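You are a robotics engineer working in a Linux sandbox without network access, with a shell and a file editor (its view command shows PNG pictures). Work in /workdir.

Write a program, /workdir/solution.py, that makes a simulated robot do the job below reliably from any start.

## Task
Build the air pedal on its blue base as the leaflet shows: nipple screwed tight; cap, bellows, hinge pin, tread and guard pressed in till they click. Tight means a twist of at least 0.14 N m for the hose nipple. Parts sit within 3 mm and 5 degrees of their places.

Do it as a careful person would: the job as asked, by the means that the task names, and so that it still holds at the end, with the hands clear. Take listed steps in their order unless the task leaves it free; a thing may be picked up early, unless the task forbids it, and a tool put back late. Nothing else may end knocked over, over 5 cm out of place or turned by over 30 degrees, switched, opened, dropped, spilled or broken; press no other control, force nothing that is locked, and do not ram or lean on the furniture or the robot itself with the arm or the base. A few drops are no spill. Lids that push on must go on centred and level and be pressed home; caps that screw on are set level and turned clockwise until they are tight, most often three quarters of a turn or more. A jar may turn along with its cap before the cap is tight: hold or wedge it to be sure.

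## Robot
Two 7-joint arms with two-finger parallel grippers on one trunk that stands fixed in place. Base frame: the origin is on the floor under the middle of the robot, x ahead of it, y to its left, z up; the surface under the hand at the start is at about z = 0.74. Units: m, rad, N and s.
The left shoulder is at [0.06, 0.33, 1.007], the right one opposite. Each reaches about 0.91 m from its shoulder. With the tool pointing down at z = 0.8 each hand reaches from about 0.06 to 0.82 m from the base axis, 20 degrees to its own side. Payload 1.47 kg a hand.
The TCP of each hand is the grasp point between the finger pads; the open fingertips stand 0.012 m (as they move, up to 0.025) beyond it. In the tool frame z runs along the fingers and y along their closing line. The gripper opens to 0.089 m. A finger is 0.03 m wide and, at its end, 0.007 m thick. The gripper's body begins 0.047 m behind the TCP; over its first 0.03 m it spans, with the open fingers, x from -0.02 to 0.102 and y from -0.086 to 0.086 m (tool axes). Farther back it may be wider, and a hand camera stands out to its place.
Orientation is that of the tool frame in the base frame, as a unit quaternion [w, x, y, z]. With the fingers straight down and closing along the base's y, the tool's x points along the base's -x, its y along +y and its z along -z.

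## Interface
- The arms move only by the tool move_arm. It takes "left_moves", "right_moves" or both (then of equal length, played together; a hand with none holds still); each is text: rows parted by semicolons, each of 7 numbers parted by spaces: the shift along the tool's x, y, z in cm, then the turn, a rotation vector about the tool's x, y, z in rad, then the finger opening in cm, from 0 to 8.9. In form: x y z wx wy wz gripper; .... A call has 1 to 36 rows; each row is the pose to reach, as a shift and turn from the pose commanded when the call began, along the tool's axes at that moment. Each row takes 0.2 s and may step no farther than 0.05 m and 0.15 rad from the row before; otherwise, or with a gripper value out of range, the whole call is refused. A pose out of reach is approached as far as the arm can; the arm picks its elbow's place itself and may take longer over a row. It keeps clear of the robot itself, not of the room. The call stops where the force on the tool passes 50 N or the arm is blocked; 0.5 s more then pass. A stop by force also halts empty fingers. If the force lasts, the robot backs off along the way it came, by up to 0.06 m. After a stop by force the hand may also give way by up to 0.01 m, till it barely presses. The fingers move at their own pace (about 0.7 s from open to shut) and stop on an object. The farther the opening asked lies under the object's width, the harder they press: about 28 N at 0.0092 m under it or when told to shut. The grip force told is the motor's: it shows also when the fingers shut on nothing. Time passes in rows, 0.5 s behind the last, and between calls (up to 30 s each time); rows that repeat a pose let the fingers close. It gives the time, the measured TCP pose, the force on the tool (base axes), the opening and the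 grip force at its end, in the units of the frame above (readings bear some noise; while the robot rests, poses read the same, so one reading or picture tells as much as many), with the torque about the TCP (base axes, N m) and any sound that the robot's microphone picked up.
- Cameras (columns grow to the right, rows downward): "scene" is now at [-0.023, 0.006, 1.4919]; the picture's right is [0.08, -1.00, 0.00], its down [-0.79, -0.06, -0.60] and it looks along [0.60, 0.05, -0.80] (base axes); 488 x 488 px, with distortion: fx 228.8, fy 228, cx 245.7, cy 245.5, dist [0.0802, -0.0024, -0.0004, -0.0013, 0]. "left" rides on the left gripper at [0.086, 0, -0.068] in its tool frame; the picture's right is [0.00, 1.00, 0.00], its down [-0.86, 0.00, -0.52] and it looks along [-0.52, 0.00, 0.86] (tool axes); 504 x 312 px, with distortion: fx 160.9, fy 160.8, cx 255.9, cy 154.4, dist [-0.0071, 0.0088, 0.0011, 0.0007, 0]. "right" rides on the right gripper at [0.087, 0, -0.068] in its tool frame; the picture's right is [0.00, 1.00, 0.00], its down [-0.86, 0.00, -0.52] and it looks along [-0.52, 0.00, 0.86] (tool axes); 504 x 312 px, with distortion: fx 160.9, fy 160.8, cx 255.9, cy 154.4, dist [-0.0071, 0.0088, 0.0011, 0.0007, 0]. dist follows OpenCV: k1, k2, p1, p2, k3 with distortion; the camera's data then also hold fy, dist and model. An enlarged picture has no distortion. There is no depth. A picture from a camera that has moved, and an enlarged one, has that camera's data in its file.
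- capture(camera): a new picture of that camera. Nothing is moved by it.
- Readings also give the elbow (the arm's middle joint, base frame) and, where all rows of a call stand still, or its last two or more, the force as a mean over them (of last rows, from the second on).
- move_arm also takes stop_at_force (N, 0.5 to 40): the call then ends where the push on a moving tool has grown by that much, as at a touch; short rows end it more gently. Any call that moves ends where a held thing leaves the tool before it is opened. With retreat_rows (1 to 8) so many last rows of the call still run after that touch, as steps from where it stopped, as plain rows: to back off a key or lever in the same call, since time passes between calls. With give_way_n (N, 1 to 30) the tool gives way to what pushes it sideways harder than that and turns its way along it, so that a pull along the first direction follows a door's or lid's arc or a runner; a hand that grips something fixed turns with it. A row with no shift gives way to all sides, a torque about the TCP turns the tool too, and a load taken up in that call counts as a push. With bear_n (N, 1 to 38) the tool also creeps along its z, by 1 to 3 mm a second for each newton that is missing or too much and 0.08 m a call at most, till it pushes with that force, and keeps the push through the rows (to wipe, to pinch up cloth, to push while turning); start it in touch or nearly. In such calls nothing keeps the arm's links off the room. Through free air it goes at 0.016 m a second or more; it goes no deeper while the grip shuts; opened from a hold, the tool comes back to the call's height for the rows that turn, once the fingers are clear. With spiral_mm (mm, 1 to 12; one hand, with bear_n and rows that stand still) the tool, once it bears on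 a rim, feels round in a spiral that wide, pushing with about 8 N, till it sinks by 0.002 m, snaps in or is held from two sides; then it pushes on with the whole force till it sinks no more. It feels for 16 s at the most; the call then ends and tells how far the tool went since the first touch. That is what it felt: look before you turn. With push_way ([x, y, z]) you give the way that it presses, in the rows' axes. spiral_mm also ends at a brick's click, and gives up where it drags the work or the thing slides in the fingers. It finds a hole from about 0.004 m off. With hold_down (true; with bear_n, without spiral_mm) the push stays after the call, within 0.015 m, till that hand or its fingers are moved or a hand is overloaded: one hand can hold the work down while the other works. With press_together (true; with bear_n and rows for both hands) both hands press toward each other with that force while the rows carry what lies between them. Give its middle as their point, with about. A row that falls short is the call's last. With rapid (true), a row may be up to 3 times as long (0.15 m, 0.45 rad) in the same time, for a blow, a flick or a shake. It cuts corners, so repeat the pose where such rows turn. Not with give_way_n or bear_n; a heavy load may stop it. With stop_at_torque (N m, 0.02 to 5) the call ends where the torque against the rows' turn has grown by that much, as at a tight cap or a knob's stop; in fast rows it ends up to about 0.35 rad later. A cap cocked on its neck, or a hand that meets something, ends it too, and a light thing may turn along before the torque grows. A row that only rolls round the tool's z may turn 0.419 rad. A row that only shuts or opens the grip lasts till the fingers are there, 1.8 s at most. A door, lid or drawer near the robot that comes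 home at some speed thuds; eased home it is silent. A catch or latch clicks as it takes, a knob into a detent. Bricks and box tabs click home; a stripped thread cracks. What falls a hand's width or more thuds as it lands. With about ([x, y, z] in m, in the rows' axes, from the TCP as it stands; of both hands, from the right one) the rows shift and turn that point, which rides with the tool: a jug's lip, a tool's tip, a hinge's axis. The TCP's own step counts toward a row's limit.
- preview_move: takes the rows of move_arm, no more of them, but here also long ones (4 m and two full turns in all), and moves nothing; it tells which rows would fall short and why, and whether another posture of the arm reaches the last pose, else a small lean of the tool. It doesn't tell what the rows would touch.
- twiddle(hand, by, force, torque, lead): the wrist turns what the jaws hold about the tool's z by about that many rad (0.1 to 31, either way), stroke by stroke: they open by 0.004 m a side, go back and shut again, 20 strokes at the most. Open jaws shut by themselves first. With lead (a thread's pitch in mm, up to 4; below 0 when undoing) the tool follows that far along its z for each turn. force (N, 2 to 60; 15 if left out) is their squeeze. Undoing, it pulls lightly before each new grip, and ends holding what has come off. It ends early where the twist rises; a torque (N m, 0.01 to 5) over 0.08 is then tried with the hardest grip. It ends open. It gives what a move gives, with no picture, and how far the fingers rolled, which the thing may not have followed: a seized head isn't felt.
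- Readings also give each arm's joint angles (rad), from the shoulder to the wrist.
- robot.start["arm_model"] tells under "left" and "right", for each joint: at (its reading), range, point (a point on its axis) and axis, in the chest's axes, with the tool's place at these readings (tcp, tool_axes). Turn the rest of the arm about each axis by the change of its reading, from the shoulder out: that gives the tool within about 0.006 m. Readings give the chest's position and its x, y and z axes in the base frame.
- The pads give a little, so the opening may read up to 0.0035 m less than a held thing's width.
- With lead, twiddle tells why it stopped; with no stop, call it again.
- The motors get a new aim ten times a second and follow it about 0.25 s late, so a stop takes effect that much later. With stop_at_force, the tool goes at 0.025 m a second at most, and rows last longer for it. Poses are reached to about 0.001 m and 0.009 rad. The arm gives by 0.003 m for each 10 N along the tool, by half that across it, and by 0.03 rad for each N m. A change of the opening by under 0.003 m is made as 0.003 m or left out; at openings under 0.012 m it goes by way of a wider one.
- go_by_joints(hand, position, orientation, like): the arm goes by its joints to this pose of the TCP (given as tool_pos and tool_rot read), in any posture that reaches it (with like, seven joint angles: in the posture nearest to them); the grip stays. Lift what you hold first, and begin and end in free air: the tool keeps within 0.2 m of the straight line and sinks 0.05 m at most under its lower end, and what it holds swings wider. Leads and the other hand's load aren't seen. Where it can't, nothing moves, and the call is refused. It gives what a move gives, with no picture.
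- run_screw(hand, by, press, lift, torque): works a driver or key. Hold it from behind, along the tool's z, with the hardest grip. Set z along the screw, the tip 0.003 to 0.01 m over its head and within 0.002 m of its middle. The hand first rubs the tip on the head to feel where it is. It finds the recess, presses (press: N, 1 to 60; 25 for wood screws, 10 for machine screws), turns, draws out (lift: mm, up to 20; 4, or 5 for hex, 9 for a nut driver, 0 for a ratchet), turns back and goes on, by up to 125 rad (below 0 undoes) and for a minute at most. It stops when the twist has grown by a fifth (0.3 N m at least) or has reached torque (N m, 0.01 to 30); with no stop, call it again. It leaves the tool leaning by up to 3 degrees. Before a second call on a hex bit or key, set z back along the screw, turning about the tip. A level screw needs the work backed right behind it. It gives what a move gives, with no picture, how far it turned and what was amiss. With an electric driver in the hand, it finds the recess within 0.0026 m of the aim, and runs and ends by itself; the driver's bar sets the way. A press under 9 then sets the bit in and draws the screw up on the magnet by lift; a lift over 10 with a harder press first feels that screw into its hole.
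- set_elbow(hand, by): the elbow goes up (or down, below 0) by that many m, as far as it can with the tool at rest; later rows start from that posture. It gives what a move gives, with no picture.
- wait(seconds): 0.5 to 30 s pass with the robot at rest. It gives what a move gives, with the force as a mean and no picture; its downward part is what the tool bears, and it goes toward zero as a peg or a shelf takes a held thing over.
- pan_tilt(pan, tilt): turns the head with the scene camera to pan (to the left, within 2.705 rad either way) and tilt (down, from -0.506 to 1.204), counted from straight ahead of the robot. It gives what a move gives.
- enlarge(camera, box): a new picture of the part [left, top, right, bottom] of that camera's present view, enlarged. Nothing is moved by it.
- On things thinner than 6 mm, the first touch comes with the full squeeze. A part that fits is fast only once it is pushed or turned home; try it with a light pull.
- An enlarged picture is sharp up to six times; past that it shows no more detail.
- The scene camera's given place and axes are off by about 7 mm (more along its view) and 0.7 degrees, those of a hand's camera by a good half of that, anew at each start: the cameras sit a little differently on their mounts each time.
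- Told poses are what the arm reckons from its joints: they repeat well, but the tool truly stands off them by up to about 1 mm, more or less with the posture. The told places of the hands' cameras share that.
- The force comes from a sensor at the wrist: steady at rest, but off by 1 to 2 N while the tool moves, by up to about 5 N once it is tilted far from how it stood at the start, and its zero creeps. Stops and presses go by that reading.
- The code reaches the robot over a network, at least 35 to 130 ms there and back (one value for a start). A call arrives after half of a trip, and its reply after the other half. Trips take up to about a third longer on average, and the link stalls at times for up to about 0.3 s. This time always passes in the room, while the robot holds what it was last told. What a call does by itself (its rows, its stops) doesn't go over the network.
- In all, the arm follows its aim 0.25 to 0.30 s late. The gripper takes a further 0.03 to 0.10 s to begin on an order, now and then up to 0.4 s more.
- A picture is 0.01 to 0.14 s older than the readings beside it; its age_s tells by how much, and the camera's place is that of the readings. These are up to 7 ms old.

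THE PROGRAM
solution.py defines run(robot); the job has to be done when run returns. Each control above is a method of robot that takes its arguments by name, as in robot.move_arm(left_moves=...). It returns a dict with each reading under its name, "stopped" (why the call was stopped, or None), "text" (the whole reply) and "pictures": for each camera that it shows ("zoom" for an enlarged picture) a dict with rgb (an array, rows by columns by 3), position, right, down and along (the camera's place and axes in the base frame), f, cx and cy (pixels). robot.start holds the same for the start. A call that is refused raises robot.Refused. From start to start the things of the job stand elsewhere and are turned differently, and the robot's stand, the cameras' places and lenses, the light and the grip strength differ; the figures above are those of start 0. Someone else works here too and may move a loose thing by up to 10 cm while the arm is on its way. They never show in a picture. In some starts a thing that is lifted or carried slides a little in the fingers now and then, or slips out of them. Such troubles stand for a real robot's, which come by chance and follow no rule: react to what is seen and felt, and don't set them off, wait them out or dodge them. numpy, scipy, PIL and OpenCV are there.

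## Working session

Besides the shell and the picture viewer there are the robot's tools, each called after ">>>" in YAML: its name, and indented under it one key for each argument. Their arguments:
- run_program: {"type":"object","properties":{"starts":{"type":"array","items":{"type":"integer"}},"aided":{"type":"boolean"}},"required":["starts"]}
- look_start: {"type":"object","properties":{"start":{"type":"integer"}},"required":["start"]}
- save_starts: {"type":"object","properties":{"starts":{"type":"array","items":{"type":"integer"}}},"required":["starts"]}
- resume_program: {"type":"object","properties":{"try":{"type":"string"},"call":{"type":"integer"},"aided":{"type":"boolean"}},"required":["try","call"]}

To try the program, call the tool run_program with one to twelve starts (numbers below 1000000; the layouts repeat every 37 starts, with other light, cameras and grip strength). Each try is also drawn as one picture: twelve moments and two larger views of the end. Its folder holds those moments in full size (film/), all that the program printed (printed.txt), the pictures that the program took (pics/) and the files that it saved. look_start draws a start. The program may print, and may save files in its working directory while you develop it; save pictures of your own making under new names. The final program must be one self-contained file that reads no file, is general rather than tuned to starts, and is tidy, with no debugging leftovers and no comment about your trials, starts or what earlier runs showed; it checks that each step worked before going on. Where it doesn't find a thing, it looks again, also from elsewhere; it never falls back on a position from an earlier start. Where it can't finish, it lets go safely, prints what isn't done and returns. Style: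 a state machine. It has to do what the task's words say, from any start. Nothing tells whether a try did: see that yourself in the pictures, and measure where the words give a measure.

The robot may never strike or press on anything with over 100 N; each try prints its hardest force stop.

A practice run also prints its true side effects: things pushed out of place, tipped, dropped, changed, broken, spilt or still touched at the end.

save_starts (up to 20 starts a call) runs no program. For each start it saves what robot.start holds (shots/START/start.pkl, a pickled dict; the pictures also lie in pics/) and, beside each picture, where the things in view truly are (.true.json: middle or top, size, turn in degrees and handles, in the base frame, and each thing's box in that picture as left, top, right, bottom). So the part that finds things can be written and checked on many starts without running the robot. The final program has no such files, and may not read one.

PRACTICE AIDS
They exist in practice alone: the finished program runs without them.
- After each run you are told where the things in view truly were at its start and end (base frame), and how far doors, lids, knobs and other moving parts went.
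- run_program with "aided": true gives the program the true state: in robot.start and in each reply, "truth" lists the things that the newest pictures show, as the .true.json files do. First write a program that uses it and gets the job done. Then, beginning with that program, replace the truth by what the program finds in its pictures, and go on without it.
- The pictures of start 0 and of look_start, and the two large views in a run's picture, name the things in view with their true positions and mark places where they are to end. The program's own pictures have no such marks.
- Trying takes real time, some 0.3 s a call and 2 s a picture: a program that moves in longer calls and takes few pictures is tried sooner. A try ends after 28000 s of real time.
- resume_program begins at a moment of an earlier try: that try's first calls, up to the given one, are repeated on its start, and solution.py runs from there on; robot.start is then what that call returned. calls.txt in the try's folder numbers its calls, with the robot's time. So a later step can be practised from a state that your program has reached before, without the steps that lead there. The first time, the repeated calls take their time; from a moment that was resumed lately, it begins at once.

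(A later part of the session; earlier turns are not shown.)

```bash
cd /workdir; cat src/d_plan.py src/e_camera.py
```

```text
# ----------------------------------------------------------------------------
# The bench, and how to move over it
# ----------------------------------------------------------------------------

TABLE = 0.74
DOWNWARD = np.diag([-1.0, 1.0, -1.0])
PLAY = 0.018
HOVER = 0.065
LIFT = 0.05
RUN_UP = 0.006
ROUND = ('nipple', 'cap', 'bellows', 'spring', 'pin')


def on_side(height):
    """A thing lying with its x up and its z along the bench's x."""
    return frame((0, 0, height * MM), rot_z(np.pi) @ rot_y(-np.pi / 2))


def on_head(height):
    return frame((0, 0, height * MM), rot_x(np.pi))


# The ways in which each thing can rest on a level top.
RESTS = {
    'base': [frame()], 'board': [frame()], 'rest': [frame()], 'leaflet': [frame()], 'tread': [frame()],
    'nipple': [on_side(12.2)], 'cap': [on_side(7.4), frame(), on_head(19)],
    'bellows': [frame()], 'spring': [frame(), on_side(8.3)],
    'treadle': [frame((0, 0, 13 * MM))], 'pin': [on_side(8)], 'guard': [on_side(25), frame()],
}

# A way to pinch a part, in its frame. The hand comes along toward, or slopes from that about the closing
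# axis (degrees); its lowest corner sinks so far past the point (mm).
Pinch = collections.namedtuple('Pinch', 'point closing toward width slopes sink')
X, Y, Z = np.eye(3)
LEANS = (0, 14, -14, 28, -28, 42, -42)
PINCHES = {
    'nipple': [Pinch((0, 0, z), Y, -X, 24.4, (0, 25, 45, -25, -34, -46, -52), 10) for z in (9, 12, 18)]
              + [Pinch((0, 0, 7), Y, -Z, 24.4, (0, 12, 24), 5.5), Pinch((0, 0, 8.5), Z, -X, 35, LEANS, 6)],
    'cap': [Pinch((0, 0, z), Y, -X, 14.8, (0, 25, 45, -25, -36, -44, -52, -60), 5.5) for z in (11, 14, 16)]
           + [Pinch((0, 0, 13), Y, -Z, 14.8, (0, 14, 28), 8), Pinch((0, 0, 7), Y, Z, 14.8, (0, -33, -46), 8),
              Pinch((0, 0, 9.5), Z, -X, 19, LEANS, 5)],
    'bellows': [Pinch((0, 0, 15), Y, -Z, 44, (0, 14, 28, 42), 9), Pinch((0, 0, 17), Y, -X, 44, (0, -34, -50), 10)],
    'spring': [Pinch((0, 0, 22), Y, -Z, 16.6, (0, 14, 28, 42), 9),
               Pinch((0, 0, 23), Y, -X, 16.6, (0, -25, -33, -46, -52), 6)],
    'pin': [Pinch((0, 0, z), Y, -X, 16, (0, -12), 5.8) for z in (19, 22)]
           + [Pinch((0, 0, 8), Y, -X, 16, (0, 25, -25, 42, -42), 5.5)],
    'treadle': [Pinch((x, 0, 7), Y, -Z, 58, LEANS, 9) for x in (55, 42, 70)],
    'tread': [Pinch((x, 0, 8), Y, -Z, 48, LEANS + (52, -52), 5) for x in (0, 15, 28)],
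    'guard': [Pinch((14, s * 48, 55), Y, -X, 3, (0, 25, 45, -20, -32, -46), 12) for s in SIDES]
             + [Pinch((14, 0, 93.5), Z, -X, 3, LEANS, 12), Pinch((0, 0, 88), X, -Z, 50, LEANS[:5], 10)],
}
KNURL, KNURL_OPEN = Pinch((0, 0, 8), Y, -Z, 24.4, (), 5), 0.036

# How far under a part's width the fingers are told to shut, and how far they may then read under it.
SQUEEZE = collections.defaultdict(lambda: 0.012, bellows=0.011, spring=0.007)
SQUASH = collections.defaultdict(lambda: 0.003, bellows=0.011, tread=0.007)

# The steps of the leaflet. A part goes to its seat (in the base's frame) along way. It is free till it is
# within clear of the seat, goes on by itself to within hang, and is then fastened (mm).
Step = collections.namedtuple('Step', 'kind seat way clear hang fasten')
STEPS = [
    Step('nipple', frame((BOSS[0] * MM, 0, 23 * MM)), -Z, 9, 4, 'screw'),
    Step('cap', frame((BOSS[0] * MM, 0, 35 * MM)), -Z, 14, 1.3, 'press'),
    Step('bellows', frame((STUD[0] * MM, 0, 11 * MM)), -Z, 9, 1.3, 'press'),
    Step('spring', frame((POST[0] * MM, POST[1] * MM, 11 * MM)), -Z, 16, 0, None),
    Step('spring', frame((POST[0] * MM, -POST[1] * MM, 11 * MM)), -Z, 16, 0, None),
    Step('treadle', frame((HINGE[0] * MM, 0, HINGE[1] * MM)), -Z, 28, 0, None),
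    Step('pin', frame((HINGE[0] * MM, -38 * MM, HINGE[1] * MM), rot_z(-np.pi / 2)) @ on_side(0), Y, 78.4, 1.3, 'press'),
    Step('tread', frame(((HINGE[0] + np.mean(PEG_HOLES)) * MM, 0, 40.7 * MM)), -Z, 3, 1.3, 'press'),
    Step('guard', frame((SLOT[0] * MM, 0, 11 * MM)), -Z, 14, 1.3, 'press'),
]
SEAT_OF = {step.kind: step.seat for step in STEPS}


def twins(kind):
    """The poses of a part, in its own frame, in which it looks and works the same."""
    count = 16 if kind in ROUND else 2 if kind in ('tread', 'guard') else 1
    turns = [frame(R=rot_z(2 * np.pi * k / count)) for k in range(count)]
    if kind == 'spring':
        turns += [on_head(29.5) @ T for T in turns]
    return np.array(turns)


def like(kind, pose, model):
    """Of the poses in which a part looks the same as at pose, the one that is turned least from the model."""
    alike = pose @ twins(kind)
    pose = alike[np.einsum('nij,ij->n', alike[:, :3, :3], model[:3, :3]).argmax()]
    if kind in ROUND:
        return frame(pose[:3, 3], rot(swing(model[:3, 2], pose[:3, 2])) @ model[:3, :3])
    return pose


def pinch_pose(pinch, slope, side):
    """The tool's pose in the frame of a part that it pinches."""
    y, z = side * pinch.closing, rot(slope * pinch.closing) @ pinch.toward
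    R = np.stack([np.cross(y, z), y, z], 1)
    lean = abs(slope)
    across = (14.5 - pinch.sink * np.sin(lean)) * min(1, lean / rad(25))
    depth = (pinch.sink - (14.5 - across) * np.sin(lean)) / np.cos(lean)
    on_pad = np.array([across * np.sign(R[:, 0] @ pinch.toward), 0, tip_length(pinch.width * MM) / MM - depth])
    return frame((pinch.point - R @ on_pad) * MM, R)


@functools.lru_cache(None)
def holds(kind):
    """All ways to hold a part: poses of the tool in its frame, the widths, and how poor each is."""
    found = []
    for rank, pinch in enumerate(PINCHES[kind]):
        balls = hand_balls(pinch.width * MM + PLAY)
        for slope, side in itertools.product(rad(pinch.slopes), SIDES):
            pose = pinch_pose(pinch, slope, side)
            if (SHAPES[kind].gap(carry(pose, balls[:, :3])) > balls[:, 3] + 0.002).all():
                fault = 0.04 * rank + 0.5 * abs(slope) + 0.5 * (kind in ROUND) * pinch.closing[2]
                found.append((pose, pinch.width * MM, fault))
    return [np.array(column) for column in zip(*found)]


class Thing:
    """fitted: it sits on the base. glimpse: how it showed in the wide picture in which it was found."""

    def __init__(self, kind, pose):
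        self.kind, self.shape, self.pose = kind, SHAPES[kind], pose
        self.fitted = False
        self.glimpse = None

    @property
    def corners(self):
        return carry(self.pose, self.shape.corners)

    @property
    def middle(self):
        return carry(self.pose, self.shape.middle)


def place_balls(poses, balls):
    centres = balls[:, :3] @ poses[:, :3, :3].transpose(0, 2, 1) + poses[:, None, :3, 3]
    return np.concatenate([centres, np.broadcast_to(balls[:, 3:], centres.shape[:2] + (1,))], 2)


def backed(poses, distance):
    """Tool poses drawn back along their fingers."""
    return poses @ frame((0, 0, -distance))


def spread_for(width):
    return min(width + PLAY, WIDEST)


# tool is where the hand takes the part, and hold that pose in the part's frame.
Plan = collections.namedtuple('Plan', 'cost arm width tool hold stopover')


class Bench:
    """What stands where, and how much room that leaves for a hand. shunned: tool poses that did not work."""

    def __init__(self):
        self.things = []
        self.base = None
        self.surroundings = []
        self.sides = (-0.45, 0.45)
        self.shunned = []

    def fence(self, base):
        """Keeps the hands off the other jobs at the two sides of the base."""
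        motor = block((50, 400), (-800, -545), (0, 200))
        cord = prism(np.vstack([arc((190, -425), 85, 0, 180, 9), [(120, -570), (275, -570)]]), 0, 13)
        plug = block((232, 288), (-490, -385), (0, 26))
        side_job = block((20, 120), (430, 900), (0, 220))
        side_parts = block((-300, 120), (440, 900), (0, 35))
        self.surroundings = [(Shape([solid]), frame(base.pose[:3, 3]))
                             for solid in (motor, cord, plug, side_job, side_parts)]
        self.sides = base.pose[1, 3] + np.array([-0.47, 0.385])

    def move_base(self, pose):
        for thing in self.things:
            if thing.fitted:
                thing.pose = pose @ np.linalg.solve(self.base.pose, thing.pose)
        self.base.pose = pose

    def within(self, places):
        x, y = places[..., 0], places[..., 1]
        return (x > 0.29) & (x < 1.0) & (y > self.sides[0]) & (y < self.sides[1])

    def besides(self, *things):
        return [thing for thing in self.things if thing not in things]

    def all(self, *kinds):
        return [thing for thing in self.things if thing.kind in kinds]

    def forget(self, *things):
        self.things = self.besides(*things)

    def obstacles(self, without=()):
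        return self.surroundings + [(t.shape, t.pose) for t in self.things if t not in without]

    def gaps(self, balls, without=(), enough=0.01):
        """For each set of balls, its clearance from the table and from every obstacle."""
        flat = balls.reshape(-1, 4)
        lows, highs = (np.ascontiguousarray(flat.T[:3] + s * (flat[:, 3] + enough)) for s in (-1, 1))
        gaps = [(balls[..., 2] - balls[..., 3]).min(1) - TABLE]
        for shape, pose in self.obstacles(without):
            corners = carry(pose, shape.corners)
            near = np.nonzero(((lows < corners.max(0)[:, None]) & (highs > corners.min(0)[:, None])).all(0))[0]
            gap = np.full(len(flat), enough)
            if len(near):
                radii = flat[near, 3]
                gap[near] = shape.gap(carry(inv(pose), flat[near, :3]), radii + enough) - radii
            gaps.append(gap.reshape(balls.shape[:2]).min(1))
        return np.stack(gaps, 1)

    def crowding(self, poses, opening, without=(), least=0.0012):
        """How tight it is for a hand at each pose: 0 if free, infinite if it would touch."""
        gaps = self.gaps(place_balls(poses, hand_balls(opening)), without)
        cost = np.sum(np.maximum(0, 1 - gaps / np.r_[0.004, [0.010] * (gaps.shape[1] - 1)]) ** 2, 1)
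        return np.where(gaps.min(1) > least, cost, np.inf)

    def effort(self, arm, poses):
        """The strain of an arm at each pose, infinite if it cannot be there."""
        postures, strain = arm.chain.inverse(poses)
        free = self.gaps(arm.chain.link_balls(postures)).min(1) > 0.005
        off_trunk = backed(poses, 0.25)[:, 0, 3] > 0.22
        return np.where(free & off_trunk, strain, np.inf)

    def access(self, arm, thing, poses, widths, rise, least=0.0012):
        """The cost of taking or leaving a thing with the tool at each pose; it comes or goes by rise."""
        cost = np.where(poses[:, 2, 2] < -0.3, 0.0, np.inf)
        if thing.kind in ROUND:
            cost[np.abs(poses[:, 2, 1]) > 0.3] = np.inf
        if abs(unit(rise)[2]) < 0.5:
            # Hand and camera stay behind a part that goes in sideways: the other hand stands ahead of it.
            cost[(poses[:, :3, 0] @ unit(rise) < 0) | (poses[:, :3, 2] @ unit(rise) > 0.1)] = np.inf
        for pose in self.shunned:
            cost += 1.5 * ((np.linalg.norm(poses[:, :3, 3] - pose[:3, 3], axis=1) < 0.012)
                           & (np.einsum('nij,ij->n', poses[:, :3, :3], pose[:3, :3]) > 2.92))
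        lifted = shifted(poses, rise)
        for width in np.unique(widths):
            wide = spread_for(width)
            for where, opening, without in (
                    (poses, width, [thing]), (poses, wide, []), (lifted, width, [thing]),
                    (backed(poses, 0.025), wide, [thing]), (shifted(poses, rise / 2), width, [thing]),
                    (backed(poses, HOVER), wide, [thing])):
                todo = np.nonzero((widths == width) & np.isfinite(cost))[0]
                if len(todo):
                    cost[todo] += 0.4 * self.crowding(where[todo], opening, without, least)
        for where in (poses, lifted, backed(poses, HOVER)):
            todo = np.nonzero(np.isfinite(cost))[0]
            if len(todo):
                cost[todo] += 0.4 * self.effort(arm, where[todo])
        return cost

    def costs(self, arm, thing, places, which, rise=LIFT * UP):
        """For a thing at each of the places and each chosen hold: the least cost, that tool pose, that hold."""
        poses, widths, _ = holds(thing.kind)
        alike = twins(thing.kind)[None]
        grips = np.broadcast_to(alike @ poses[which, None], (len(places), len(which)) + alike.shape[1:])
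        tools = places[:, None, None] @ grips
        widths = np.broadcast_to(widths[which][None, :, None], tools.shape[:3])
        cost = self.access(arm, thing, tools.reshape(-1, 4, 4), widths.ravel(), rise).reshape(tools.shape[:3])
        best = cost.argmin(2)[..., None, None, None]
        return cost.min(2), np.take_along_axis(tools, best, 2)[:, :, 0], np.take_along_axis(grips, best, 2)[:, :, 0]

    def options(self, arms, thing, place, rise=LIFT * UP):
        """For each arm: the cost of every hold of a thing at a place, the tool poses and the holds."""
        faults = holds(thing.kind)[2]
        found = {}
        for arm in arms:
            cost, tools, grips = self.costs(arm, thing, place[None], np.arange(len(faults)), rise)
            found[arm] = cost[0] + faults / 2, tools[0], grips[0]
        return found

    def free_places(self, thing):
        """Poses in which a thing could be put down in the open, handy for the arms."""
        spots = np.array([(x, y, TABLE) for x in np.arange(0.42, 0.66, 0.03) for y in np.arange(-0.42, 0.43, 0.03)])
        obstacles = self.obstacles([thing])
        room = np.min([shape.gap(carry(inv(pose), spots + 0.005 * UP)) for shape, pose in obstacles], axis=0)
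        room -= thing.shape.radius
        chosen = []
        for side in SIDES:
            merit = np.minimum(room, 0.07) - 0.12 * np.linalg.norm(spots[:, :2] - (0.5, side * 0.22), axis=1)
            best = np.where((room > 0.01) & (spots[:, 1] * side > 0), merit, -np.inf)
            chosen += [spots[best.argmax()]] * bool(np.isfinite(best.max()))
        places = []
        for spot, rest in itertools.product(chosen, RESTS[thing.kind]):
            centred = shifted(rest, -carry(rest, thing.shape.middle) * [1, 1, 0])
            count = 1 if thing.kind in ROUND and abs(rest[2, 2]) > 0.5 else 12
            places += [frame(spot, rot_z(2 * np.pi * k / count)) @ centred for k in range(count)]
        return np.array(places).reshape(-1, 4, 4)

    def plan(self, arms, thing, seat, rise, placing):
        """How to take a thing so that one of the placing arms can bring it to its seat; at worst at infinite cost.

        If no good hold serves both ends, the plan leads to a place where it can be taken anew."""
        leave, take = self.options(placing, thing, seat, rise), self.options(arms, thing, thing.pose)
        plans, widths = [], holds(thing.kind)[1]
        for arm in placing:
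            cost, tools, grips = take[arm]
            k = (cost + leave[arm][0]).argmin()
            plans.append(Plan(cost[k] + leave[arm][0][k], arm, widths[k], tools[k], grips[k], None))
        if min(plan.cost for plan in plans) > 1.6:
            places, onward = self.stopovers(thing, leave)
            for arm, (cost, tools, grips) in take.items():
                which = [k for k in np.argsort(cost)[:16] if np.isfinite(cost[k])]
                if which and len(places):
                    total = 0.5 * (self.costs(arm, thing, places, which)[0] + cost[which]) + onward[:, None] + 0.8
                    i, j = np.unravel_index(total.argmin(), total.shape)
                    plans.append(Plan(total[i, j], arm, widths[which[j]], tools[which[j]], grips[which[j]], places[i]))
        return min(plans, key=lambda plan: plan.cost)

    def stopovers(self, thing, leave):
        """Free places from which a thing can go on to its seat, and the cost of that."""
        places = self.free_places(thing)
        onward = np.full(len(places), np.inf)
        for arm, (cost, _, _) in leave.items():
            which = [k for k in np.argsort(cost)[:32:2] if np.isfinite(cost[k])]
            if which and len(places):
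                onward = np.minimum(onward, (self.costs(arm, thing, places, which)[0] + cost[which]).min(1))
        good = onward < min(onward.min(initial=np.inf) + 1.0, 1e3)
        return places[good], onward[good]

    def allows(self, arm, thing, tool, plan):
        """Whether a plan still works with the tool at a slightly different pose."""
        return np.isfinite(self.access(arm, thing, tool[None], np.array([plan.width]), LIFT * UP, 0.0)[0])

    def drop_off(self, arm, places, rise):
        """Of the places for the thing that an arm holds, the one that suits its hold best; None if none does."""
        thing = arm.load
        places = (np.array(places)[:, None] @ twins(thing.kind)).reshape(-1, 4, 4)
        widths = np.full(len(places), max(arm.opening, 0.003))
        cost = self.access(arm, thing, places @ arm.hold, widths, rise, least=-0.0005)
        return places[cost.argmin()] if np.isfinite(cost.min()) else None

    def slides(self, thing):
        """The ways (m) by which a thing can slide along the table without running into another."""
        rim, found = np.insert(carry(thing.pose, thing.shape.rim), 3, 0.0, axis=1), []
        lengths = np.arange(0, 0.101, 0.0125)
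        for yaw in rad(np.arange(0, 360, 30)):
            way = rot_z(yaw) @ X
            gaps = self.gaps(rim + lengths[:, None, None] * np.r_[way, 0], [thing])[:, 1:]
            free = (gaps > np.minimum(gaps[0] - 0.001, 0.003)).all(1)
            free &= self.within(thing.middle + lengths[:, None] * way)
            found += [length * way for length in lengths[np.cumprod(free) > 0][2::2]]
        return found

    def pushing(self, arm, thing, slide):
        """The cost and the first pose of the best way for shut fingers to slide a thing."""
        way, balls = unit(slide), hand_balls(0.0)
        outward = unit(np.cross(thing.middle - arm.chain.points[0], UP))
        low, high = thing.corners[:, 2].min(), thing.corners[:, 2].max()
        poses = []
        for lean, yaw, height in itertools.product((0, 15, 30, 42), range(0, 360, 45), (0.003, 0.012)):
            R = rot(rad(lean) * outward) @ rot_z(heading(way) + rad(yaw)) @ DOWNWARD
            centres = balls[:, :3] @ R.T
            bottom = (centres[:, 2] - balls[:, 3]).min()
            reaching = centres[:, 2] - balls[:, 3] - bottom < high - low - height
            if height < 0.55 * (high - low):
                front = centres[reaching] @ way + balls[reaching, 3]
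                nose = centres[reaching][front > front.max() - 0.002].mean(0)
                rear = ((thing.middle - thing.corners) @ way).max()
                place = thing.middle - nose - way * (rear + RUN_UP + front.max() - nose @ way)
                poses.append(frame((*place[:2], low + height - bottom), R))
        poses = np.array(poses)
        cost = 2 * (1 + poses[:, 2, 2]) + self.crowding(shifted(poses, 0.03 * UP), 0.0)
        for share in (0, 0.5, 1):
            cost += 0.4 * self.crowding(shifted(poses, share * (slide + RUN_UP * way)), 0.0, [thing])
        for shift in (0 * UP, LIFT * UP, slide):
            cost += 0.4 * self.effort(arm, shifted(poses, shift))
        return cost.min(), poses[cost.argmin()]

    def shove(self, arms, thing):
        """The arm, the first pose and the slide that best bring a thing to where it can be taken; or None."""
        found, start = [], thing.pose
        for slide in self.slides(thing):
            pushes = [(*self.pushing(arm, thing, slide), arm) for arm in arms]
            cost, pose, arm = min(pushes, key=lambda push: push[0])
            if np.isfinite(cost):
                thing.pose = shifted(start, slide)
                take = min(costs.min() for costs, _, _ in self.options(arms, thing, thing.pose).values())
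                far = min(np.linalg.norm(thing.middle - other.chain.points[0]) for other in arms)
                thing.pose = start
                found.append((min(take, 3) + 0.3 * cost + 12 * far + 8 * np.linalg.norm(slide), arm, pose, slide))
        return min(found, key=lambda shove: shove[0])[1:] if found else None

    def tips_at(self, arms, thing, point, way, opening):
        """The arm and the pose that best bring the fingertips to a point on a thing, to push it along way."""
        if abs(way[2]) > 0.5:
            yaws, leans = rad(np.arange(0, 360, 20)), rad([0, 15, -15, 30, -30, 42, -42])
            turns = [rot_z(yaw) @ rot_y(lean) @ DOWNWARD for yaw in yaws for lean in leans]
        else:
            turns = [rot(lean * np.cross(way, UP)) @ rot_z(heading(way)) @ DOWNWARD
                     for lean in rad([20, 12, 30])]
        edges = [(14.5 * MM * np.sign(np.round(R[:, 0] @ way, 3)), 0, tip_length(opening)) for R in turns]
        poses = np.array([frame(point - R @ edge, R) for R, edge in zip(turns, edges)])
        cost = 3 * (1 + poses[:, 2, 2]) + self.crowding(poses, opening, [thing])
        cost += self.crowding(shifted(poses, 0.03 * UP - 0.012 * way), opening)
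        found = []
        for rank, arm in enumerate(arms):
            total = cost + 0.3 * rank + 0.5 * sum(self.effort(arm, shifted(poses, dz * UP)) for dz in (-0.005, 0.042))
            found.append((total.min(), rank, arm, poses[total.argmin()]))
        if not np.isfinite(min(found)[0]):
            raise Setback('no fingertip can get to the ' + thing.kind)
        return min(found)[2:]

    def stroke(self, arms, thing, seat):
        """The arm, the first pose and the angle of the clockwise stroke that best turns a part on its seat."""
        yaws, found = rad(np.arange(180, -180, -10)), []
        for (rank, arm), slope in itertools.product(enumerate(arms), (0, 12, -12, 24, -24, 36, -36, 46, -46)):
            hold = pinch_pose(KNURL, rad(slope), 1)
            poses = np.array([seat @ frame(R=rot_z(yaw)) @ hold for yaw in yaws])
            postures = arm.chain.inverse(poses)[0]
            cost = self.effort(arm, poses) + self.effort(arm, backed(poses, 0.05))
            cost += self.crowding(poses, KNURL_OPEN, [thing, self.base])
            cost[~np.isfinite(self.crowding(poses, KNURL_OPEN, [thing]))] = np.inf
            cost[np.abs(postures - np.roll(postures, 1, 0)).max(1) > 0.6] = np.inf
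            for first, count in itertools.product(range(36), range(6, 17)):
                run = np.arange(first, first + count) % 36
                found.append((cost[run].mean() / 2 + cost[run].max() / 4 + 16 / count + abs(slope) / 60 + 0.2 * rank,
                              len(found), arm, poses[first], rad(10) * (count - 1)))
        if not np.isfinite(min(found)[0]):
            raise Setback('no hand can turn the ' + thing.kind)
        return min(found)[2:]

    def outlook(self, arm, target, yaws, distance=0.22):
        """A pose from which a hand's camera sees a point past the fingers, turned by one of the yaws."""
        outward = unit(np.cross(target - arm.chain.points[0], UP))
        sight = np.array([0.087 - 0.25 * distance, 0, 0.97 * distance - 0.068])
        turns = [(lean, rot(rad(lean) * outward) @ rot_z(yaw) @ DOWNWARD) for lean in (0, 15, 30) for yaw in yaws]
        poses = np.array([frame(target - R @ sight, R) for _, R in turns])
        cost = self.effort(arm, poses) + self.crowding(poses, WIDEST) + [lean / 100 for lean, _ in turns]
        if not np.isfinite(cost.min()):
            raise Setback('the %s hand cannot look there' % arm.side)
        return poses[cost.argmin()]

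    def bulk(self, arm, poses):
        """Balls that cover a hand and its load at each pose."""
        balls = hand_balls(arm.opening)
        if arm.load:
            balls = np.vstack([balls, np.insert(carry(inv(arm.hold), arm.load.shape.rim), 3, 0.001, axis=1)])
        return place_balls(poses, balls)

    def stand_off(self, arm):
        """Takes a hand that is close to something into free air, the way that has most room."""
        for _ in range(3):
            if self.gaps(self.bulk(arm, arm.pose[None]), [arm.load], 0.03).min() > 0.012:
                return
            homeward = unit((arm.chain.points[0] - arm.pose[:3, 3]) * [1, 1, 0])
            merits, ways = [], [UP, -arm.pose[:3, 2], unit(UP + homeward)]
            for way in ways:
                poses = np.array([shifted(arm.pose, way * distance) for distance in (0.008, 0.016, 0.028, 0.04)])
                reachable = np.isfinite(arm.chain.inverse(poses[-1:], arm.joints)[1][0])
                merits.append(np.minimum(self.gaps(self.bulk(arm, poses), [arm.load], 0.03).min(1), 0.012).sum() + reachable)
            arm.line(shifted(arm.aim, 0.04 * ways[np.argmax(merits)]), pace=0.01)

    def route(self, arm, start, end, splits=3):
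        """Postures through which an arm gets from start to end with room to spare."""
        path = np.linspace(start, end, 25)
        poses = arm.chain.forward(path)[0]
        balls = np.concatenate([self.bulk(arm, poses), arm.chain.link_balls(path)], 1)
        gaps = self.gaps(balls, [arm.load], 0.03).min(1)
        places = poses[:, :3, 3]
        tight = gaps.min() < min(0.02, 0.8 * gaps[0], 0.8 * gaps[-1])
        sags = places[:, 2].min() < min(places[0, 2], places[-1, 2]) - 0.035
        strays = np.linalg.norm(places - np.linspace(places[0], places[-1], 25), axis=1).max() > 0.17
        if not (tight or sags or strays or np.abs(end - start).max() > 2.8):
            return [end]
        k = int(np.clip(gaps.argmin(), 3, 21)) if tight else 12
        middle = np.linspace(places[0], places[-1], 25)[k]
        for rise in (0.02, 0.06, 0.11, 0.18) if splits else ():
            place = (places[k] + middle) / 2
            place[2] = max(places[k, 2], middle[2]) + rise
            via, strain = arm.chain.inverse(frame(place, poses[k, :3, :3])[None], path[k])
            if np.isfinite(strain[0]):
                legs = [self.route(arm, a, b, splits - 1) for a, b in ((start, via[0]), (via[0], end))]
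                if all(legs):
                    return legs[0] + legs[1]
        return []

    def travel(self, arm, goal):
        """Takes a hand through free air to a pose."""
        self.stand_off(arm)
        postures, strain = arm.chain.inverse(goal[None])
        stages = self.route(arm, arm.joints, postures[0]) if np.isfinite(strain[0]) else []
        if not stages:
            raise Setback('the %s arm has no free way' % arm.side)
        for k, posture in enumerate(stages, 1):
            if not arm.swing_to(goal if k == len(stages) else arm.chain.forward(posture[None])[0][0], posture):
                raise Setback('the %s arm was stopped: %s' % (arm.side, arm.stopped))

    def park(self, arm):
        side = 1 if arm.side == 'left' else -1
        goal = frame((0.33, side * 0.47, 0.98), rot_z(side * np.pi / 2) @ DOWNWARD)
        if apart(arm.pose, goal)[0] > 0.02:
            self.travel(arm, goal)


# ----------------------------------------------------------------------------
# The cameras
# ----------------------------------------------------------------------------

class Camera:
    """The scene camera, or the one that rides on an arm. mount is its error, once that is known."""

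    def __init__(self, robot, name, data, arm=None):
        self.robot, self.name, self.arm = robot, name, arm
        self.mount = np.zeros(6)
        self.whole = View(data)
        self.seat = inv(arm.pose) @ self.whole.told if arm else None

    def look(self, points, margin=0.012):
        """An enlarged picture that shows the points and a margin (m) round them."""
        whole = self.whole
        if self.arm:
            whole.told = self.arm.pose @ self.seat
        whole.remount(self.mount)
        size = np.array([whole.width, whole.height])
        pixels = whole.project(points)
        pad = margin * whole.f / max(np.median(whole.depth(points)), 0.05)
        low, high = np.clip(pixels.min(0) - pad, 0, size), np.clip(pixels.max(0) + pad, 0, size)
        half = size / 2 * np.clip(((high - low) / size).max(), 1 / 6, 1)
        centre = np.clip((low + high) / 2, half, size - half)
        box = np.round(np.r_[centre - half, centre + half]).astype(int).tolist()
        view = View(self.robot.enlarge(camera=self.name, box=box)['pictures']['zoom'], self.mount)
        view.hand = (view.told @ inv(self.seat), self.arm.opening) if self.arm else None
        return view
```

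```bash
cd /workdir; cat src/f_sight.py
```

```text
# ----------------------------------------------------------------------------
# Finding things in pictures
# ----------------------------------------------------------------------------

# Each paint against the table's wood: log of red/green, of blue/green and of brightness; then their spreads.
PAINTS = {
    'wood': ((0, 0, -0.1), (0.08, 0.15, 0.35)),
    'brown': ((0.16, 0.1, -0.55), (0.08, 0.15, 0.35)),
    'blue': ((-0.62, 0.92, -0.7), (0.25, 0.22, 0.7)),
    'red': ((1.0, 0.3, -0.6), (0.35, 0.25, 0.6)),
    'green': ((-1.0, -0.1, -0.8), (0.4, 0.3, 0.7)),
    'yellow': ((0.08, -1.05, -0.3), (0.13, 0.4, 0.6)),
    'pale': ((-0.23, 0.46, 0.15), (0.1, 0.15, 0.45)),
    'black': ((-0.2, 0.42, -1.4), (0.13, 0.2, 0.45)),
}
PAINT_OF = {'base': 'blue', 'nipple': 'yellow', 'cap': 'red', 'bellows': 'black', 'spring': 'green', 'pin': 'red',
            'treadle': 'pale', 'tread': 'black', 'guard': 'yellow', 'board': 'brown', 'rest': 'brown',
            'leaflet': 'pale'}


@functools.lru_cache(8)
def paint_maps(view):
    """For each paint, how likely each pixel is to show it."""
    r, g, b = np.log(view.smooth + 4).transpose(2, 0, 1)
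    tint = np.stack([r - g, b - g, np.log(view.smooth.mean(2) + 4)], -1)
    woody = (np.abs(tint[..., 0] - 0.16) < 0.2) & (np.abs(tint[..., 1] + 0.42) < 0.27)
    woody &= view.smooth[..., 0] < 252
    woody &= tint[..., 2] >= np.median(tint[woody][:, 2] if woody.any() else 0)
    tint -= np.median(tint[woody], 0) if woody.mean() > 0.01 else (0.2, -0.42, 5.0)
    odds = {}
    for name, (mean, spread) in PAINTS.items():
        miss = np.sum(((tint - np.float32(mean)) / np.float32(spread)) ** 2, -1)
        odds[name] = (1 + miss / 6) ** -5
    total = sum(odds.values())
    return {name: chance / total for name, chance in odds.items()}


def silhouette(view, solids, pose, size=None, scale=1.0, corner=(0, 0)):
    """The pixels that solids cover, in a picture that is shrunk by scale and begins at corner."""
    mask = np.zeros(size or (view.height, view.width), np.uint8)
    for solid in solids:
        pixels = (view.project(carry(pose, solid.corners)) + 0.5) * scale - 0.5 - corner
        cv2.fillConvexPoly(mask, cv2.convexHull(np.int32(np.clip(pixels, -9e3, 9e3) * 16)), 1, shift=4)
    return mask


def painted(kind):
    return SHAPES[kind].solids[:1] if kind == 'pin' else SHAPES[kind].solids


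@functools.lru_cache(16)
def fingers(opening):
    half, tip = opening / 2 / MM - 0.3, tip_length(opening) / MM + 0.7
    outline = np.array([(half, tip), (half + 9, tip), (half + 16, tip - 18), (half + 22, tip - 60), (half, tip - 60)])
    return Shape([prism(outline * [s, 1], -16, 16, axis=0) for s in SIDES])


def covers_in(view, others):
    """What may hide a thing in a view: the other things, and the fingers beside a hand's camera."""
    covers = [(t.shape, t.pose) for t in others]
    return covers + [(fingers(round(view.hand[1], 3)), view.hand[0])] if view.hand else covers


def paint_of(view, kind, known=()):
    """Where a view shows the paint of a kind, other than on things that are known."""
    paint = paint_maps(view)[PAINT_OF[kind]].copy()
    alike = [t for t in known if t.kind == 'leaflet' or PAINT_OF[t.kind] == PAINT_OF[kind]]
    for shape, pose in covers_in(view, alike):
        paint[cv2.dilate(silhouette(view, shape.solids, pose), np.ones((3, 3))) > 0] = 0
    return paint


class Search:
    """A view made ready for sliding the outline of one kind of thing across it."""

    def __init__(self, view, kind, place, known=()):
        self.view, self.kind, self.shape = view, kind, SHAPES[kind]
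        self.pixel = view.depth(place) / view.f
        self.scale = min(1.0, 26 * self.pixel / self.shape.radius)
        shrunk = functools.partial(cv2.resize, dsize=None, fx=self.scale, fy=self.scale, interpolation=cv2.INTER_AREA)
        tone = shrunk(np.log(view.smooth + 30))
        gx, gy = (cv2.Sobel(tone, cv2.CV_32F, dx, 1 - dx) / 8 for dx in (1, 0))
        xx, xy, yy = (np.sum(a * b, 2) for a, b in ((gx, gx), (gx, gy), (gy, gy)))
        lines = cv2.GaussianBlur(np.dstack([xx - yy, 2 * xy]) / (xx + yy + 0.003)[..., None], (0, 0), 0.7)
        self.paint = shrunk(paint_of(view, kind, known))
        self.field = np.dstack([lines, self.paint])

    def spots(self, level, allowed):
        """The allowed places on a level at which most of the paint gathers."""
        size = self.shape.radius * self.scale / self.pixel
        places = self.view.on_level((np.indices(self.paint.shape)[::-1].transpose(1, 2, 0) + 0.5) / self.scale - 0.5, level)
        gathered = cv2.GaussianBlur(self.paint * allowed(places), (0, 0), 0.55 * size)
        peaks = (gathered == cv2.dilate(gathered, np.ones((int(size) | 1,) * 2))) & (gathered > 0.06)
        return places[peaks][np.argsort(-gathered[peaks])]

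    def slide(self, pose, reach):
        """The best score of a pose when it is slid up to reach along the table, and where."""
        view, steps = self.view, int(reach * self.scale / self.pixel) + 1
        outline = Outline(view, self.shape, pose, covers_in(view, ()), 1 / self.scale)
        if len(outline.pixels) < 12:
            return -1.0, pose
        pixels = np.round((outline.pixels + 0.5) * self.scale - 0.5).astype(int)
        corner = pixels.min(0) - 4
        size = tuple(pixels.max(0)[::-1] + 5 - corner[::-1])
        template = np.zeros(size + (3,), np.float32)
        nx, ny = outline.normals.T
        np.add.at(template, tuple((pixels - corner).T[::-1]), np.c_[nx * nx - ny * ny, 2 * nx * ny, 0 * nx] / len(nx))
        inner = silhouette(view, painted(self.kind), pose, size, self.scale, corner)
        rim = cv2.dilate(inner, np.ones((7, 7))) - inner
        template[..., 2] = 0.7 * (inner / max(1, inner.sum()) - rim / max(1, rim.sum()))
        start = np.float32([[1, 0, steps - corner[0]], [0, 1, steps - corner[1]]])
        window = cv2.warpAffine(self.field, start, (size[1] + 2 * steps, size[0] + 2 * steps), flags=cv2.INTER_NEAREST)
        _, score, _, best = cv2.minMaxLoc(cv2.matchTemplate(window, template, cv2.TM_CCORR))
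        middle = carry(pose, self.shape.middle)
        target = view.on_level(view.project(middle) + (np.array(best) - steps) / self.scale, middle[2])
        return score, shifted(pose, target - middle)


def moved(pose, x, centre, axes):
    """A pose turned about a centre and shifted; x holds the shift and the turn in the given axes."""
    return shifted(turned(pose, axes @ x[3:6], centre), axes @ x[:3])


def misses(view, outline, pose):
    return np.sum((view.project(carry(pose, outline.points)) - outline.found) * outline.normals, 1)


Fit = collections.namedtuple('Fit', 'score pose')


def refine(views, kind, pose, spread, others=(), reach=0.004, axes=np.eye(3), pivot=None):
    """Moves a pose, by about spread, till its edges meet those in the views. The score tells how many do."""
    shape, x = SHAPES[kind], np.zeros(6)
    centre = carry(pose, shape.middle)
    pivot = centre if pivot is None else pivot
    near = [t for t in others if np.linalg.norm(t.middle - centre) < t.shape.radius + shape.radius + 0.06]
    pixel = min(view.depth(centre) / view.f for view in views)

    def residuals(x):
        return np.concatenate([misses(v, o, moved(pose, x, pivot, axes)) for v, o in zip(views, outlines)])
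    for share in (1, 0.25, 0.18, 0.12, 0.08):
        spacing = np.clip(shape.radius / pixel / 20, 1.5, 4)
        outlines = [Outline(view, shape, moved(pose, x, pivot, axes), covers_in(view, near), spacing) for view in views]
        if sum(len(outline.points) for outline in outlines) < 15:
            return Fit(0.0, pose)
        span = max(2.0, share * reach / pixel)
        if share == 1:
            edges = []
            for view, outline in zip(views, outlines):
                slope, peak = outline.slopes(view, int(span) + 2)
                edges.append(strength(slope[:, 1:-1]) * peak)
                outline.found = outline.pixels
            some = slice(None, None, len(np.vstack(edges)) // 300 + 1)
            x = anneal(np.vstack(edges)[some], derivative(residuals, x)[1][some], spread)
        else:
            for view, outline in zip(views, outlines):
                outline.search(view, span)
            weight = np.concatenate([outline.weight for outline in outlines])
            x = solve(residuals, x, weight / 4, max(1.0, 0.4 * span), spread)
    close = max(1.0, 0.0003 / pixel)
    return Fit(np.mean(weight / (1 + (residuals(x) / close) ** 2)), moved(pose, x, pivot, axes))


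def calibrate(views, base, loose, sure=False):
    """The error of a camera's mount, and the base's true pose, from views of the base."""
    shape, x = SHAPES['base'], np.zeros(12)
    firm = 1e-6 if sure else 1
    spread = np.r_[np.multiply(loose, (0.007, 0.007, 0.014, 0.012, 0.012, 0.012)),
                   0.02 * firm, 0.02 * firm, 1e-6, 1e-6, 1e-6, 0.05 * firm]
    guesses = []
    for view in views:
        view.remount(np.zeros(6))
        start = Search(view, 'base', base[:3, 3]).slide(base, 0.045)[1]
        guesses.append(refine([view], 'base', start, (0.01, 0.01, 0.01, 0.01, 0.01, 0.04), reach=0.009).pose)
    for reach in (2, 7, 5, 3, 2, 2):
        outlines = [Outline(view, shape, guess, covers_in(view, ()), 3) for view, guess in zip(views, guesses)]
        for view, outline in zip(views, outlines):
            outline.search(view, reach)

        def residuals(x):
            for view in views:
                view.remount(x[:6])
            pose = moved(base, x[6:], base[:3, 3], np.eye(3))
            return np.concatenate([misses(view, outline, pose) for view, outline in zip(views, outlines)])
        weight = np.concatenate([outline.weight for outline in outlines])
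        for scale in (30, 4, 1):
            x = solve(residuals, x, weight / 4 * scale ** 2, scale, spread)
        score = np.mean(weight / (1 + residuals(x) ** 2))
        guesses = [moved(base, x[6:], base[:3, 3], np.eye(3))] * len(views)
    return x[:6], Fit(score, guesses[0])
```

```bash
cd /workdir; cat src/g_survey.py
```

```text
# ----------------------------------------------------------------------------
# Keeping track of the bench
# ----------------------------------------------------------------------------

LOOSE = ('board', 'rest', 'guard', 'treadle', 'tread', 'bellows', 'pin', 'nipple', 'cap', 'spring', 'spring')
LIKELY, SURE = 0.58, 0.85

# How far a pose may be off, in shift and in turn: flat on a top, leaning on something, between the pads, fitted.
FLAT = (0.004, 0.004, 0.0008, 0.006, 0.006, 0.1)
PROPPED = (0.006, 0.006, 0.005, 0.15, 0.15, 0.1)
IN_HAND = (0.0006, 0.001, 0.0006, 0.006, 0.012, 0.006)
SEATED = (0.002, 0.002, 0.002, 0.05, 0.05, 0.05)
HINGED = (0.0005, 0.0012, 0.0007, 0.005, 0.01, 0.01)

# Further ways in which a part may lie after a fall.
TUMBLES = {
    'nipple': [rot_y(rad(tilt)) @ on_side(0)[:3, :3] for tilt in (-42, 31.5)],
    'pin': [rot_y(rad(-3.3)) @ on_side(0)[:3, :3]],
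    'bellows': [on_side(0)[:3, :3]],
    'guard': [rot_x(np.pi / 2), rot_x(np.pi)],
    'treadle': [rot_x(np.pi / 2), rot_x(-np.pi / 2)],
}


def resting(kind, rests, step=15):
    """A thing in each of the rests with its middle over the origin, at headings a step (degrees) apart."""
    shape, poses = SHAPES[kind], []
    for rest in rests:
        centred = shifted(rest, -np.r_[carry(rest, shape.middle)[:2], carry(rest, shape.corners)[:, 2].min()])
        upright = abs(rest[2, 2]) > 0.9
        span = 360
        if kind in ('tread', 'rest', 'spring') or kind == 'guard' and upright:
            span = 180
        if kind in ROUND and upright:
            span = step
        poses += [frame(R=rot_z(yaw)) @ centred for yaw in rad(np.arange(0, span, step))]
    return poses


def headroom(kind, pose, others):
    """The distance from a part to the nearest thing that it could lean on; below 0 if they overlap."""
    shape, gaps = SHAPES[kind], [0.02]
    for other in others if kind in SEAT_OF else ():
        if np.linalg.norm(other.middle - carry(pose, shape.middle)) < other.shape.radius + shape.radius:
            across = inv(other.pose) @ pose
            gaps += [other.shape.gap(carry(across, shape.rim), 0.02).min(),
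                     shape.gap(carry(inv(across), other.shape.rim), 0.02).min()]
    return min(gaps)


def settled(view, kind, pose, others, give=0.0003):
    """A pose moved along the line of sight till it lies on the table or on what is under it."""
    sight = view.eye - carry(pose, SHAPES[kind].middle)
    lowest = carry(pose, SHAPES[kind].corners)[:, 2].min() - TABLE
    steps = [shifted(pose, sight / sight[2] * (rise - lowest)) for rise in np.arange(0, 0.05, 0.001)]
    return next((step for step in steps if headroom(kind, step, others) > -give), steps[0])


def lies_flat(kind, pose):
    """Whether a pose is one in which a thing rests on a level top."""
    rests = [rest[:3, :3] for rest in RESTS[kind]] + TUMBLES.get(kind, [])
    if kind in ROUND:
        return any(abs(np.arccos(np.clip(pose[2, 2], -1, 1)) - np.arccos(R[2, 2])) < 0.025 for R in rests)
    return any(angle(pose[2, :3], R[2]) < 0.025 for R in rests)


def leeway(kind, pose):
    return FLAT if lies_flat(kind, pose) else PROPPED


def match(search, guesses, reach, others, expected=None):
    """The best fit near any of the guesses. Its score counts paint and edges; an unexpected rest scores less."""
    view, kind = search.view, search.kind
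    slope = (RESTS[kind][0] if expected is None else expected)[2, 2]
    span = max(0.002, 0.1 * SHAPES[kind].radius)

    def judged(pose, spread, doubt):
        fit = refine([view], kind, pose, spread, others, span)
        doubt += 0.07 * (abs(fit.pose[2, 2] - slope) > 0.3)
        return Fit((fit.score + search.slide(fit.pose, 0)[0]) / 2 - doubt, fit.pose)
    slid = sorted((search.slide(guess, reach) for guess in guesses), key=lambda found: -found[0])
    slid = slid[:3] + [found for found in slid[3:] if abs(found[1][2, 2] - slope) < 0.3][:1]
    starts = [pose for score, pose in slid if score > max(0.2, 0.8 * slid[0][0])]
    fits = [Fit(0.0, None)]
    for pose in starts:
        low = settled(view, kind, pose, others, 0.003)
        if low[2, 3] > settled(view, kind, pose, ())[2, 3] + 0.002:
            low = settled(view, kind, pose, others)
        fits.append(judged(low, leeway(kind, low), 0))
    flat = best_of(fits)
    if flat.score and kind in SEAT_OF and (flat.score < SURE or headroom(kind, flat.pose, others) < 0.002):
        middle = carry(flat.pose, SHAPES[kind].middle)
        for lean in [0 * X] + [0.3 * rot_z(a) @ X for a in rad(np.arange(0, 360, 60))]:
            fit = judged(settled(view, kind, turned(flat.pose, lean, middle), others), PROPPED, 0.08)
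            fits.append(judged(settled(view, kind, fit.pose, others, 0.001), np.multiply(PROPPED, 0.3), 0.08))
    return best_of(fits)


def best_of(fits):
    return max(fits, key=lambda fit: fit.score)


def hunt(view, kind, bench, others, count=4):
    """Fits for a kind of thing anywhere in a view, the best first."""
    poses, fits = resting(kind, RESTS[kind]), []
    level = TABLE + carry(poses[0], SHAPES[kind].middle)[2]
    centre = view.on_level((view.width / 2, view.height / 2), level)
    reach = SHAPES[kind].radius * (1.1 if kind in ('pin', 'guard') else 0.6)
    for spot in Search(view, kind, centre, others).spots(level, bench.within)[:count]:
        search = Search(view, kind, spot, others)
        fits.append(Fit(*max((search.slide(shifted(pose, (*spot[:2], TABLE)), reach) for pose in poses),
                             key=lambda found: found[0])))
    return sorted((fit for fit in fits if fit.score > 0.2), key=lambda fit: -fit.score)


def seek(view, kind, pose, reach, others, known=True):
    """The best fit, however the thing may rest, within reach of where it was seen or guessed to be."""
    middle = carry(pose, SHAPES[kind].middle)
    search = Search(view, kind, middle, others)

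    def around(rests):
        guesses = resting(kind, rests)
        spots = [view.on_level(view.project(middle), TABLE + carry(guess, SHAPES[kind].middle)[2]) for guess in guesses]
        return [shifted(guess, (*spot[:2], TABLE)) for guess, spot in zip(guesses, spots)]
    expected = pose if known else None
    fit = match(search, [pose] + around(RESTS[kind]), reach, others, expected)
    if kind in TUMBLES and (fit.score < SURE or kind == 'pin'):
        fit = best_of([fit, match(search, around([frame(R=R) for R in TUMBLES[kind]]), reach, others, expected)])
    return fit


def find(camera, view, kind, bench):
    """Looks closely at the likely places in a view for a thing that is not known yet."""
    fit = Fit(0.0, None)
    for rough in hunt(view, kind, bench, bench.things):
        close = camera.look(carry(rough.pose, SHAPES[kind].corners), 0.025)
        fit = best_of([fit, seek(close, kind, rough.pose, 0.012 + 0.2 * SHAPES[kind].radius, bench.things, False)])
        if fit.score > 0.75:
            break
    if fit.score < (0.35 if kind == 'rest' else LIKELY):
        return None
    bench.things.append(Thing(kind, fit.pose))
    return bench.things[-1]


def levelled(pose):
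    return frame((*pose[:2, 3], TABLE), rot_z(heading(pose[:3, 0])))


def fix_base(view, bench, reach=0.03):
    """Brings the base's pose, and with it all that is fitted, into line with a view."""
    base, others = bench.base, bench.besides(bench.base)
    level = levelled(base.pose)
    fit = refine([view], 'base', level, FLAT, others, 0.007)
    if fit.score < 0.55:
        search = Search(view, 'base', base.middle)
        for yaw in (0, 0.12, -0.12):
            start = search.slide(turned(level, yaw * UP, base.middle), reach)[1]
            bench.move_base(start)
            fit = max(fit, refine([view], 'base', start, FLAT, others, 0.007), key=lambda f: f.score)
    bench.move_base(fit.pose if fit.score > 0.45 else level)
    if fit.score <= 0.45:
        raise Setback('the base is not where it was')


def fix_load(view, arm, bench):
    """Trims the hold of a hand by how its load shows in a view, so that the camera's own error drops out."""
    thing, axes = arm.load, arm.pose[:3, :3]
    pads = carry(arm.pose, (0, 0, tip_length(arm.opening) - 0.008))
    taken = arm.pose @ inv(arm.first_hold)
    fit = refine([view], thing.kind, taken, IN_HAND, bench.besides(thing), 0.003, axes, pads)
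    squashed = arm.opening < arm.span - 0.0015
    thing.pose = taken if squashed or fit.score < 0.55 else like(thing.kind, fit.pose, taken)
    arm.hold = inv(thing.pose) @ arm.pose


class Survey:
    """Finds the things with the scene camera, and notices when they have been moved."""

    def __init__(self, camera, bench):
        self.camera, self.bench = camera, bench

    def wide(self):
        return self.camera.look([(x, y, TABLE) for x in (0.33, 1.0) for y in self.bench.sides], 0)

    def landmarks(self):
        """Starts afresh with the base and the leaflet behind it."""
        bench = self.bench
        bench.things = []
        view = self.wide()
        bench.base = find(self.camera, view, 'base', bench)
        if not bench.base:
            raise Setback('the base is not in sight')
        bench.move_base(levelled(bench.base.pose))
        bench.fence(bench.base)
        guesses = [frame(bench.base.pose[:3, 3] + (0.17, -0.03, 0), rot_z(yaw)) for yaw in rad([-4, 0, 4])]
        leaflet = match(Search(view, 'leaflet', guesses[0][:3, 3]), guesses, 0.16, ())
        if leaflet.score > 0:
            bench.things.append(Thing('leaflet', leaflet.pose))

    def glimpse(self, view, thing):
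        return Fit(*Search(view, thing.kind, thing.middle).slide(thing.pose, 0.012))

    def unmoved(self, view, thing):
        if not thing.glimpse:
            return False
        now, then = self.glimpse(view, thing), thing.glimpse
        return now.score > 0.75 * then.score and apart(now.pose, then.pose)[0] < 0.004

    def follow_base(self):
        bench = self.bench
        try:
            fix_base(self.camera.look(bench.base.corners, 0.03), bench)
        except Setback:
            fix_base(self.camera.look(bench.base.corners, 0.12), bench, 0.13)
            fix_base(self.camera.look(bench.base.corners, 0.03), bench)

    def update(self):
        """Forgets the loose things that have moved, and looks for all that are missing."""
        bench = self.bench
        self.follow_base()
        view = self.wide()
        loose = [t for t in bench.all(*LOOSE) if not t.fitted]
        bench.forget(*[t for t in loose if not self.unmoved(view, t)])
        for k, kind in enumerate(LOOSE):
            if len(bench.all(kind)) < LOOSE[:k + 1].count(kind):
                thing = find(self.camera, view, kind, bench)
                if thing:
                    thing.glimpse = self.glimpse(view, thing)
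```

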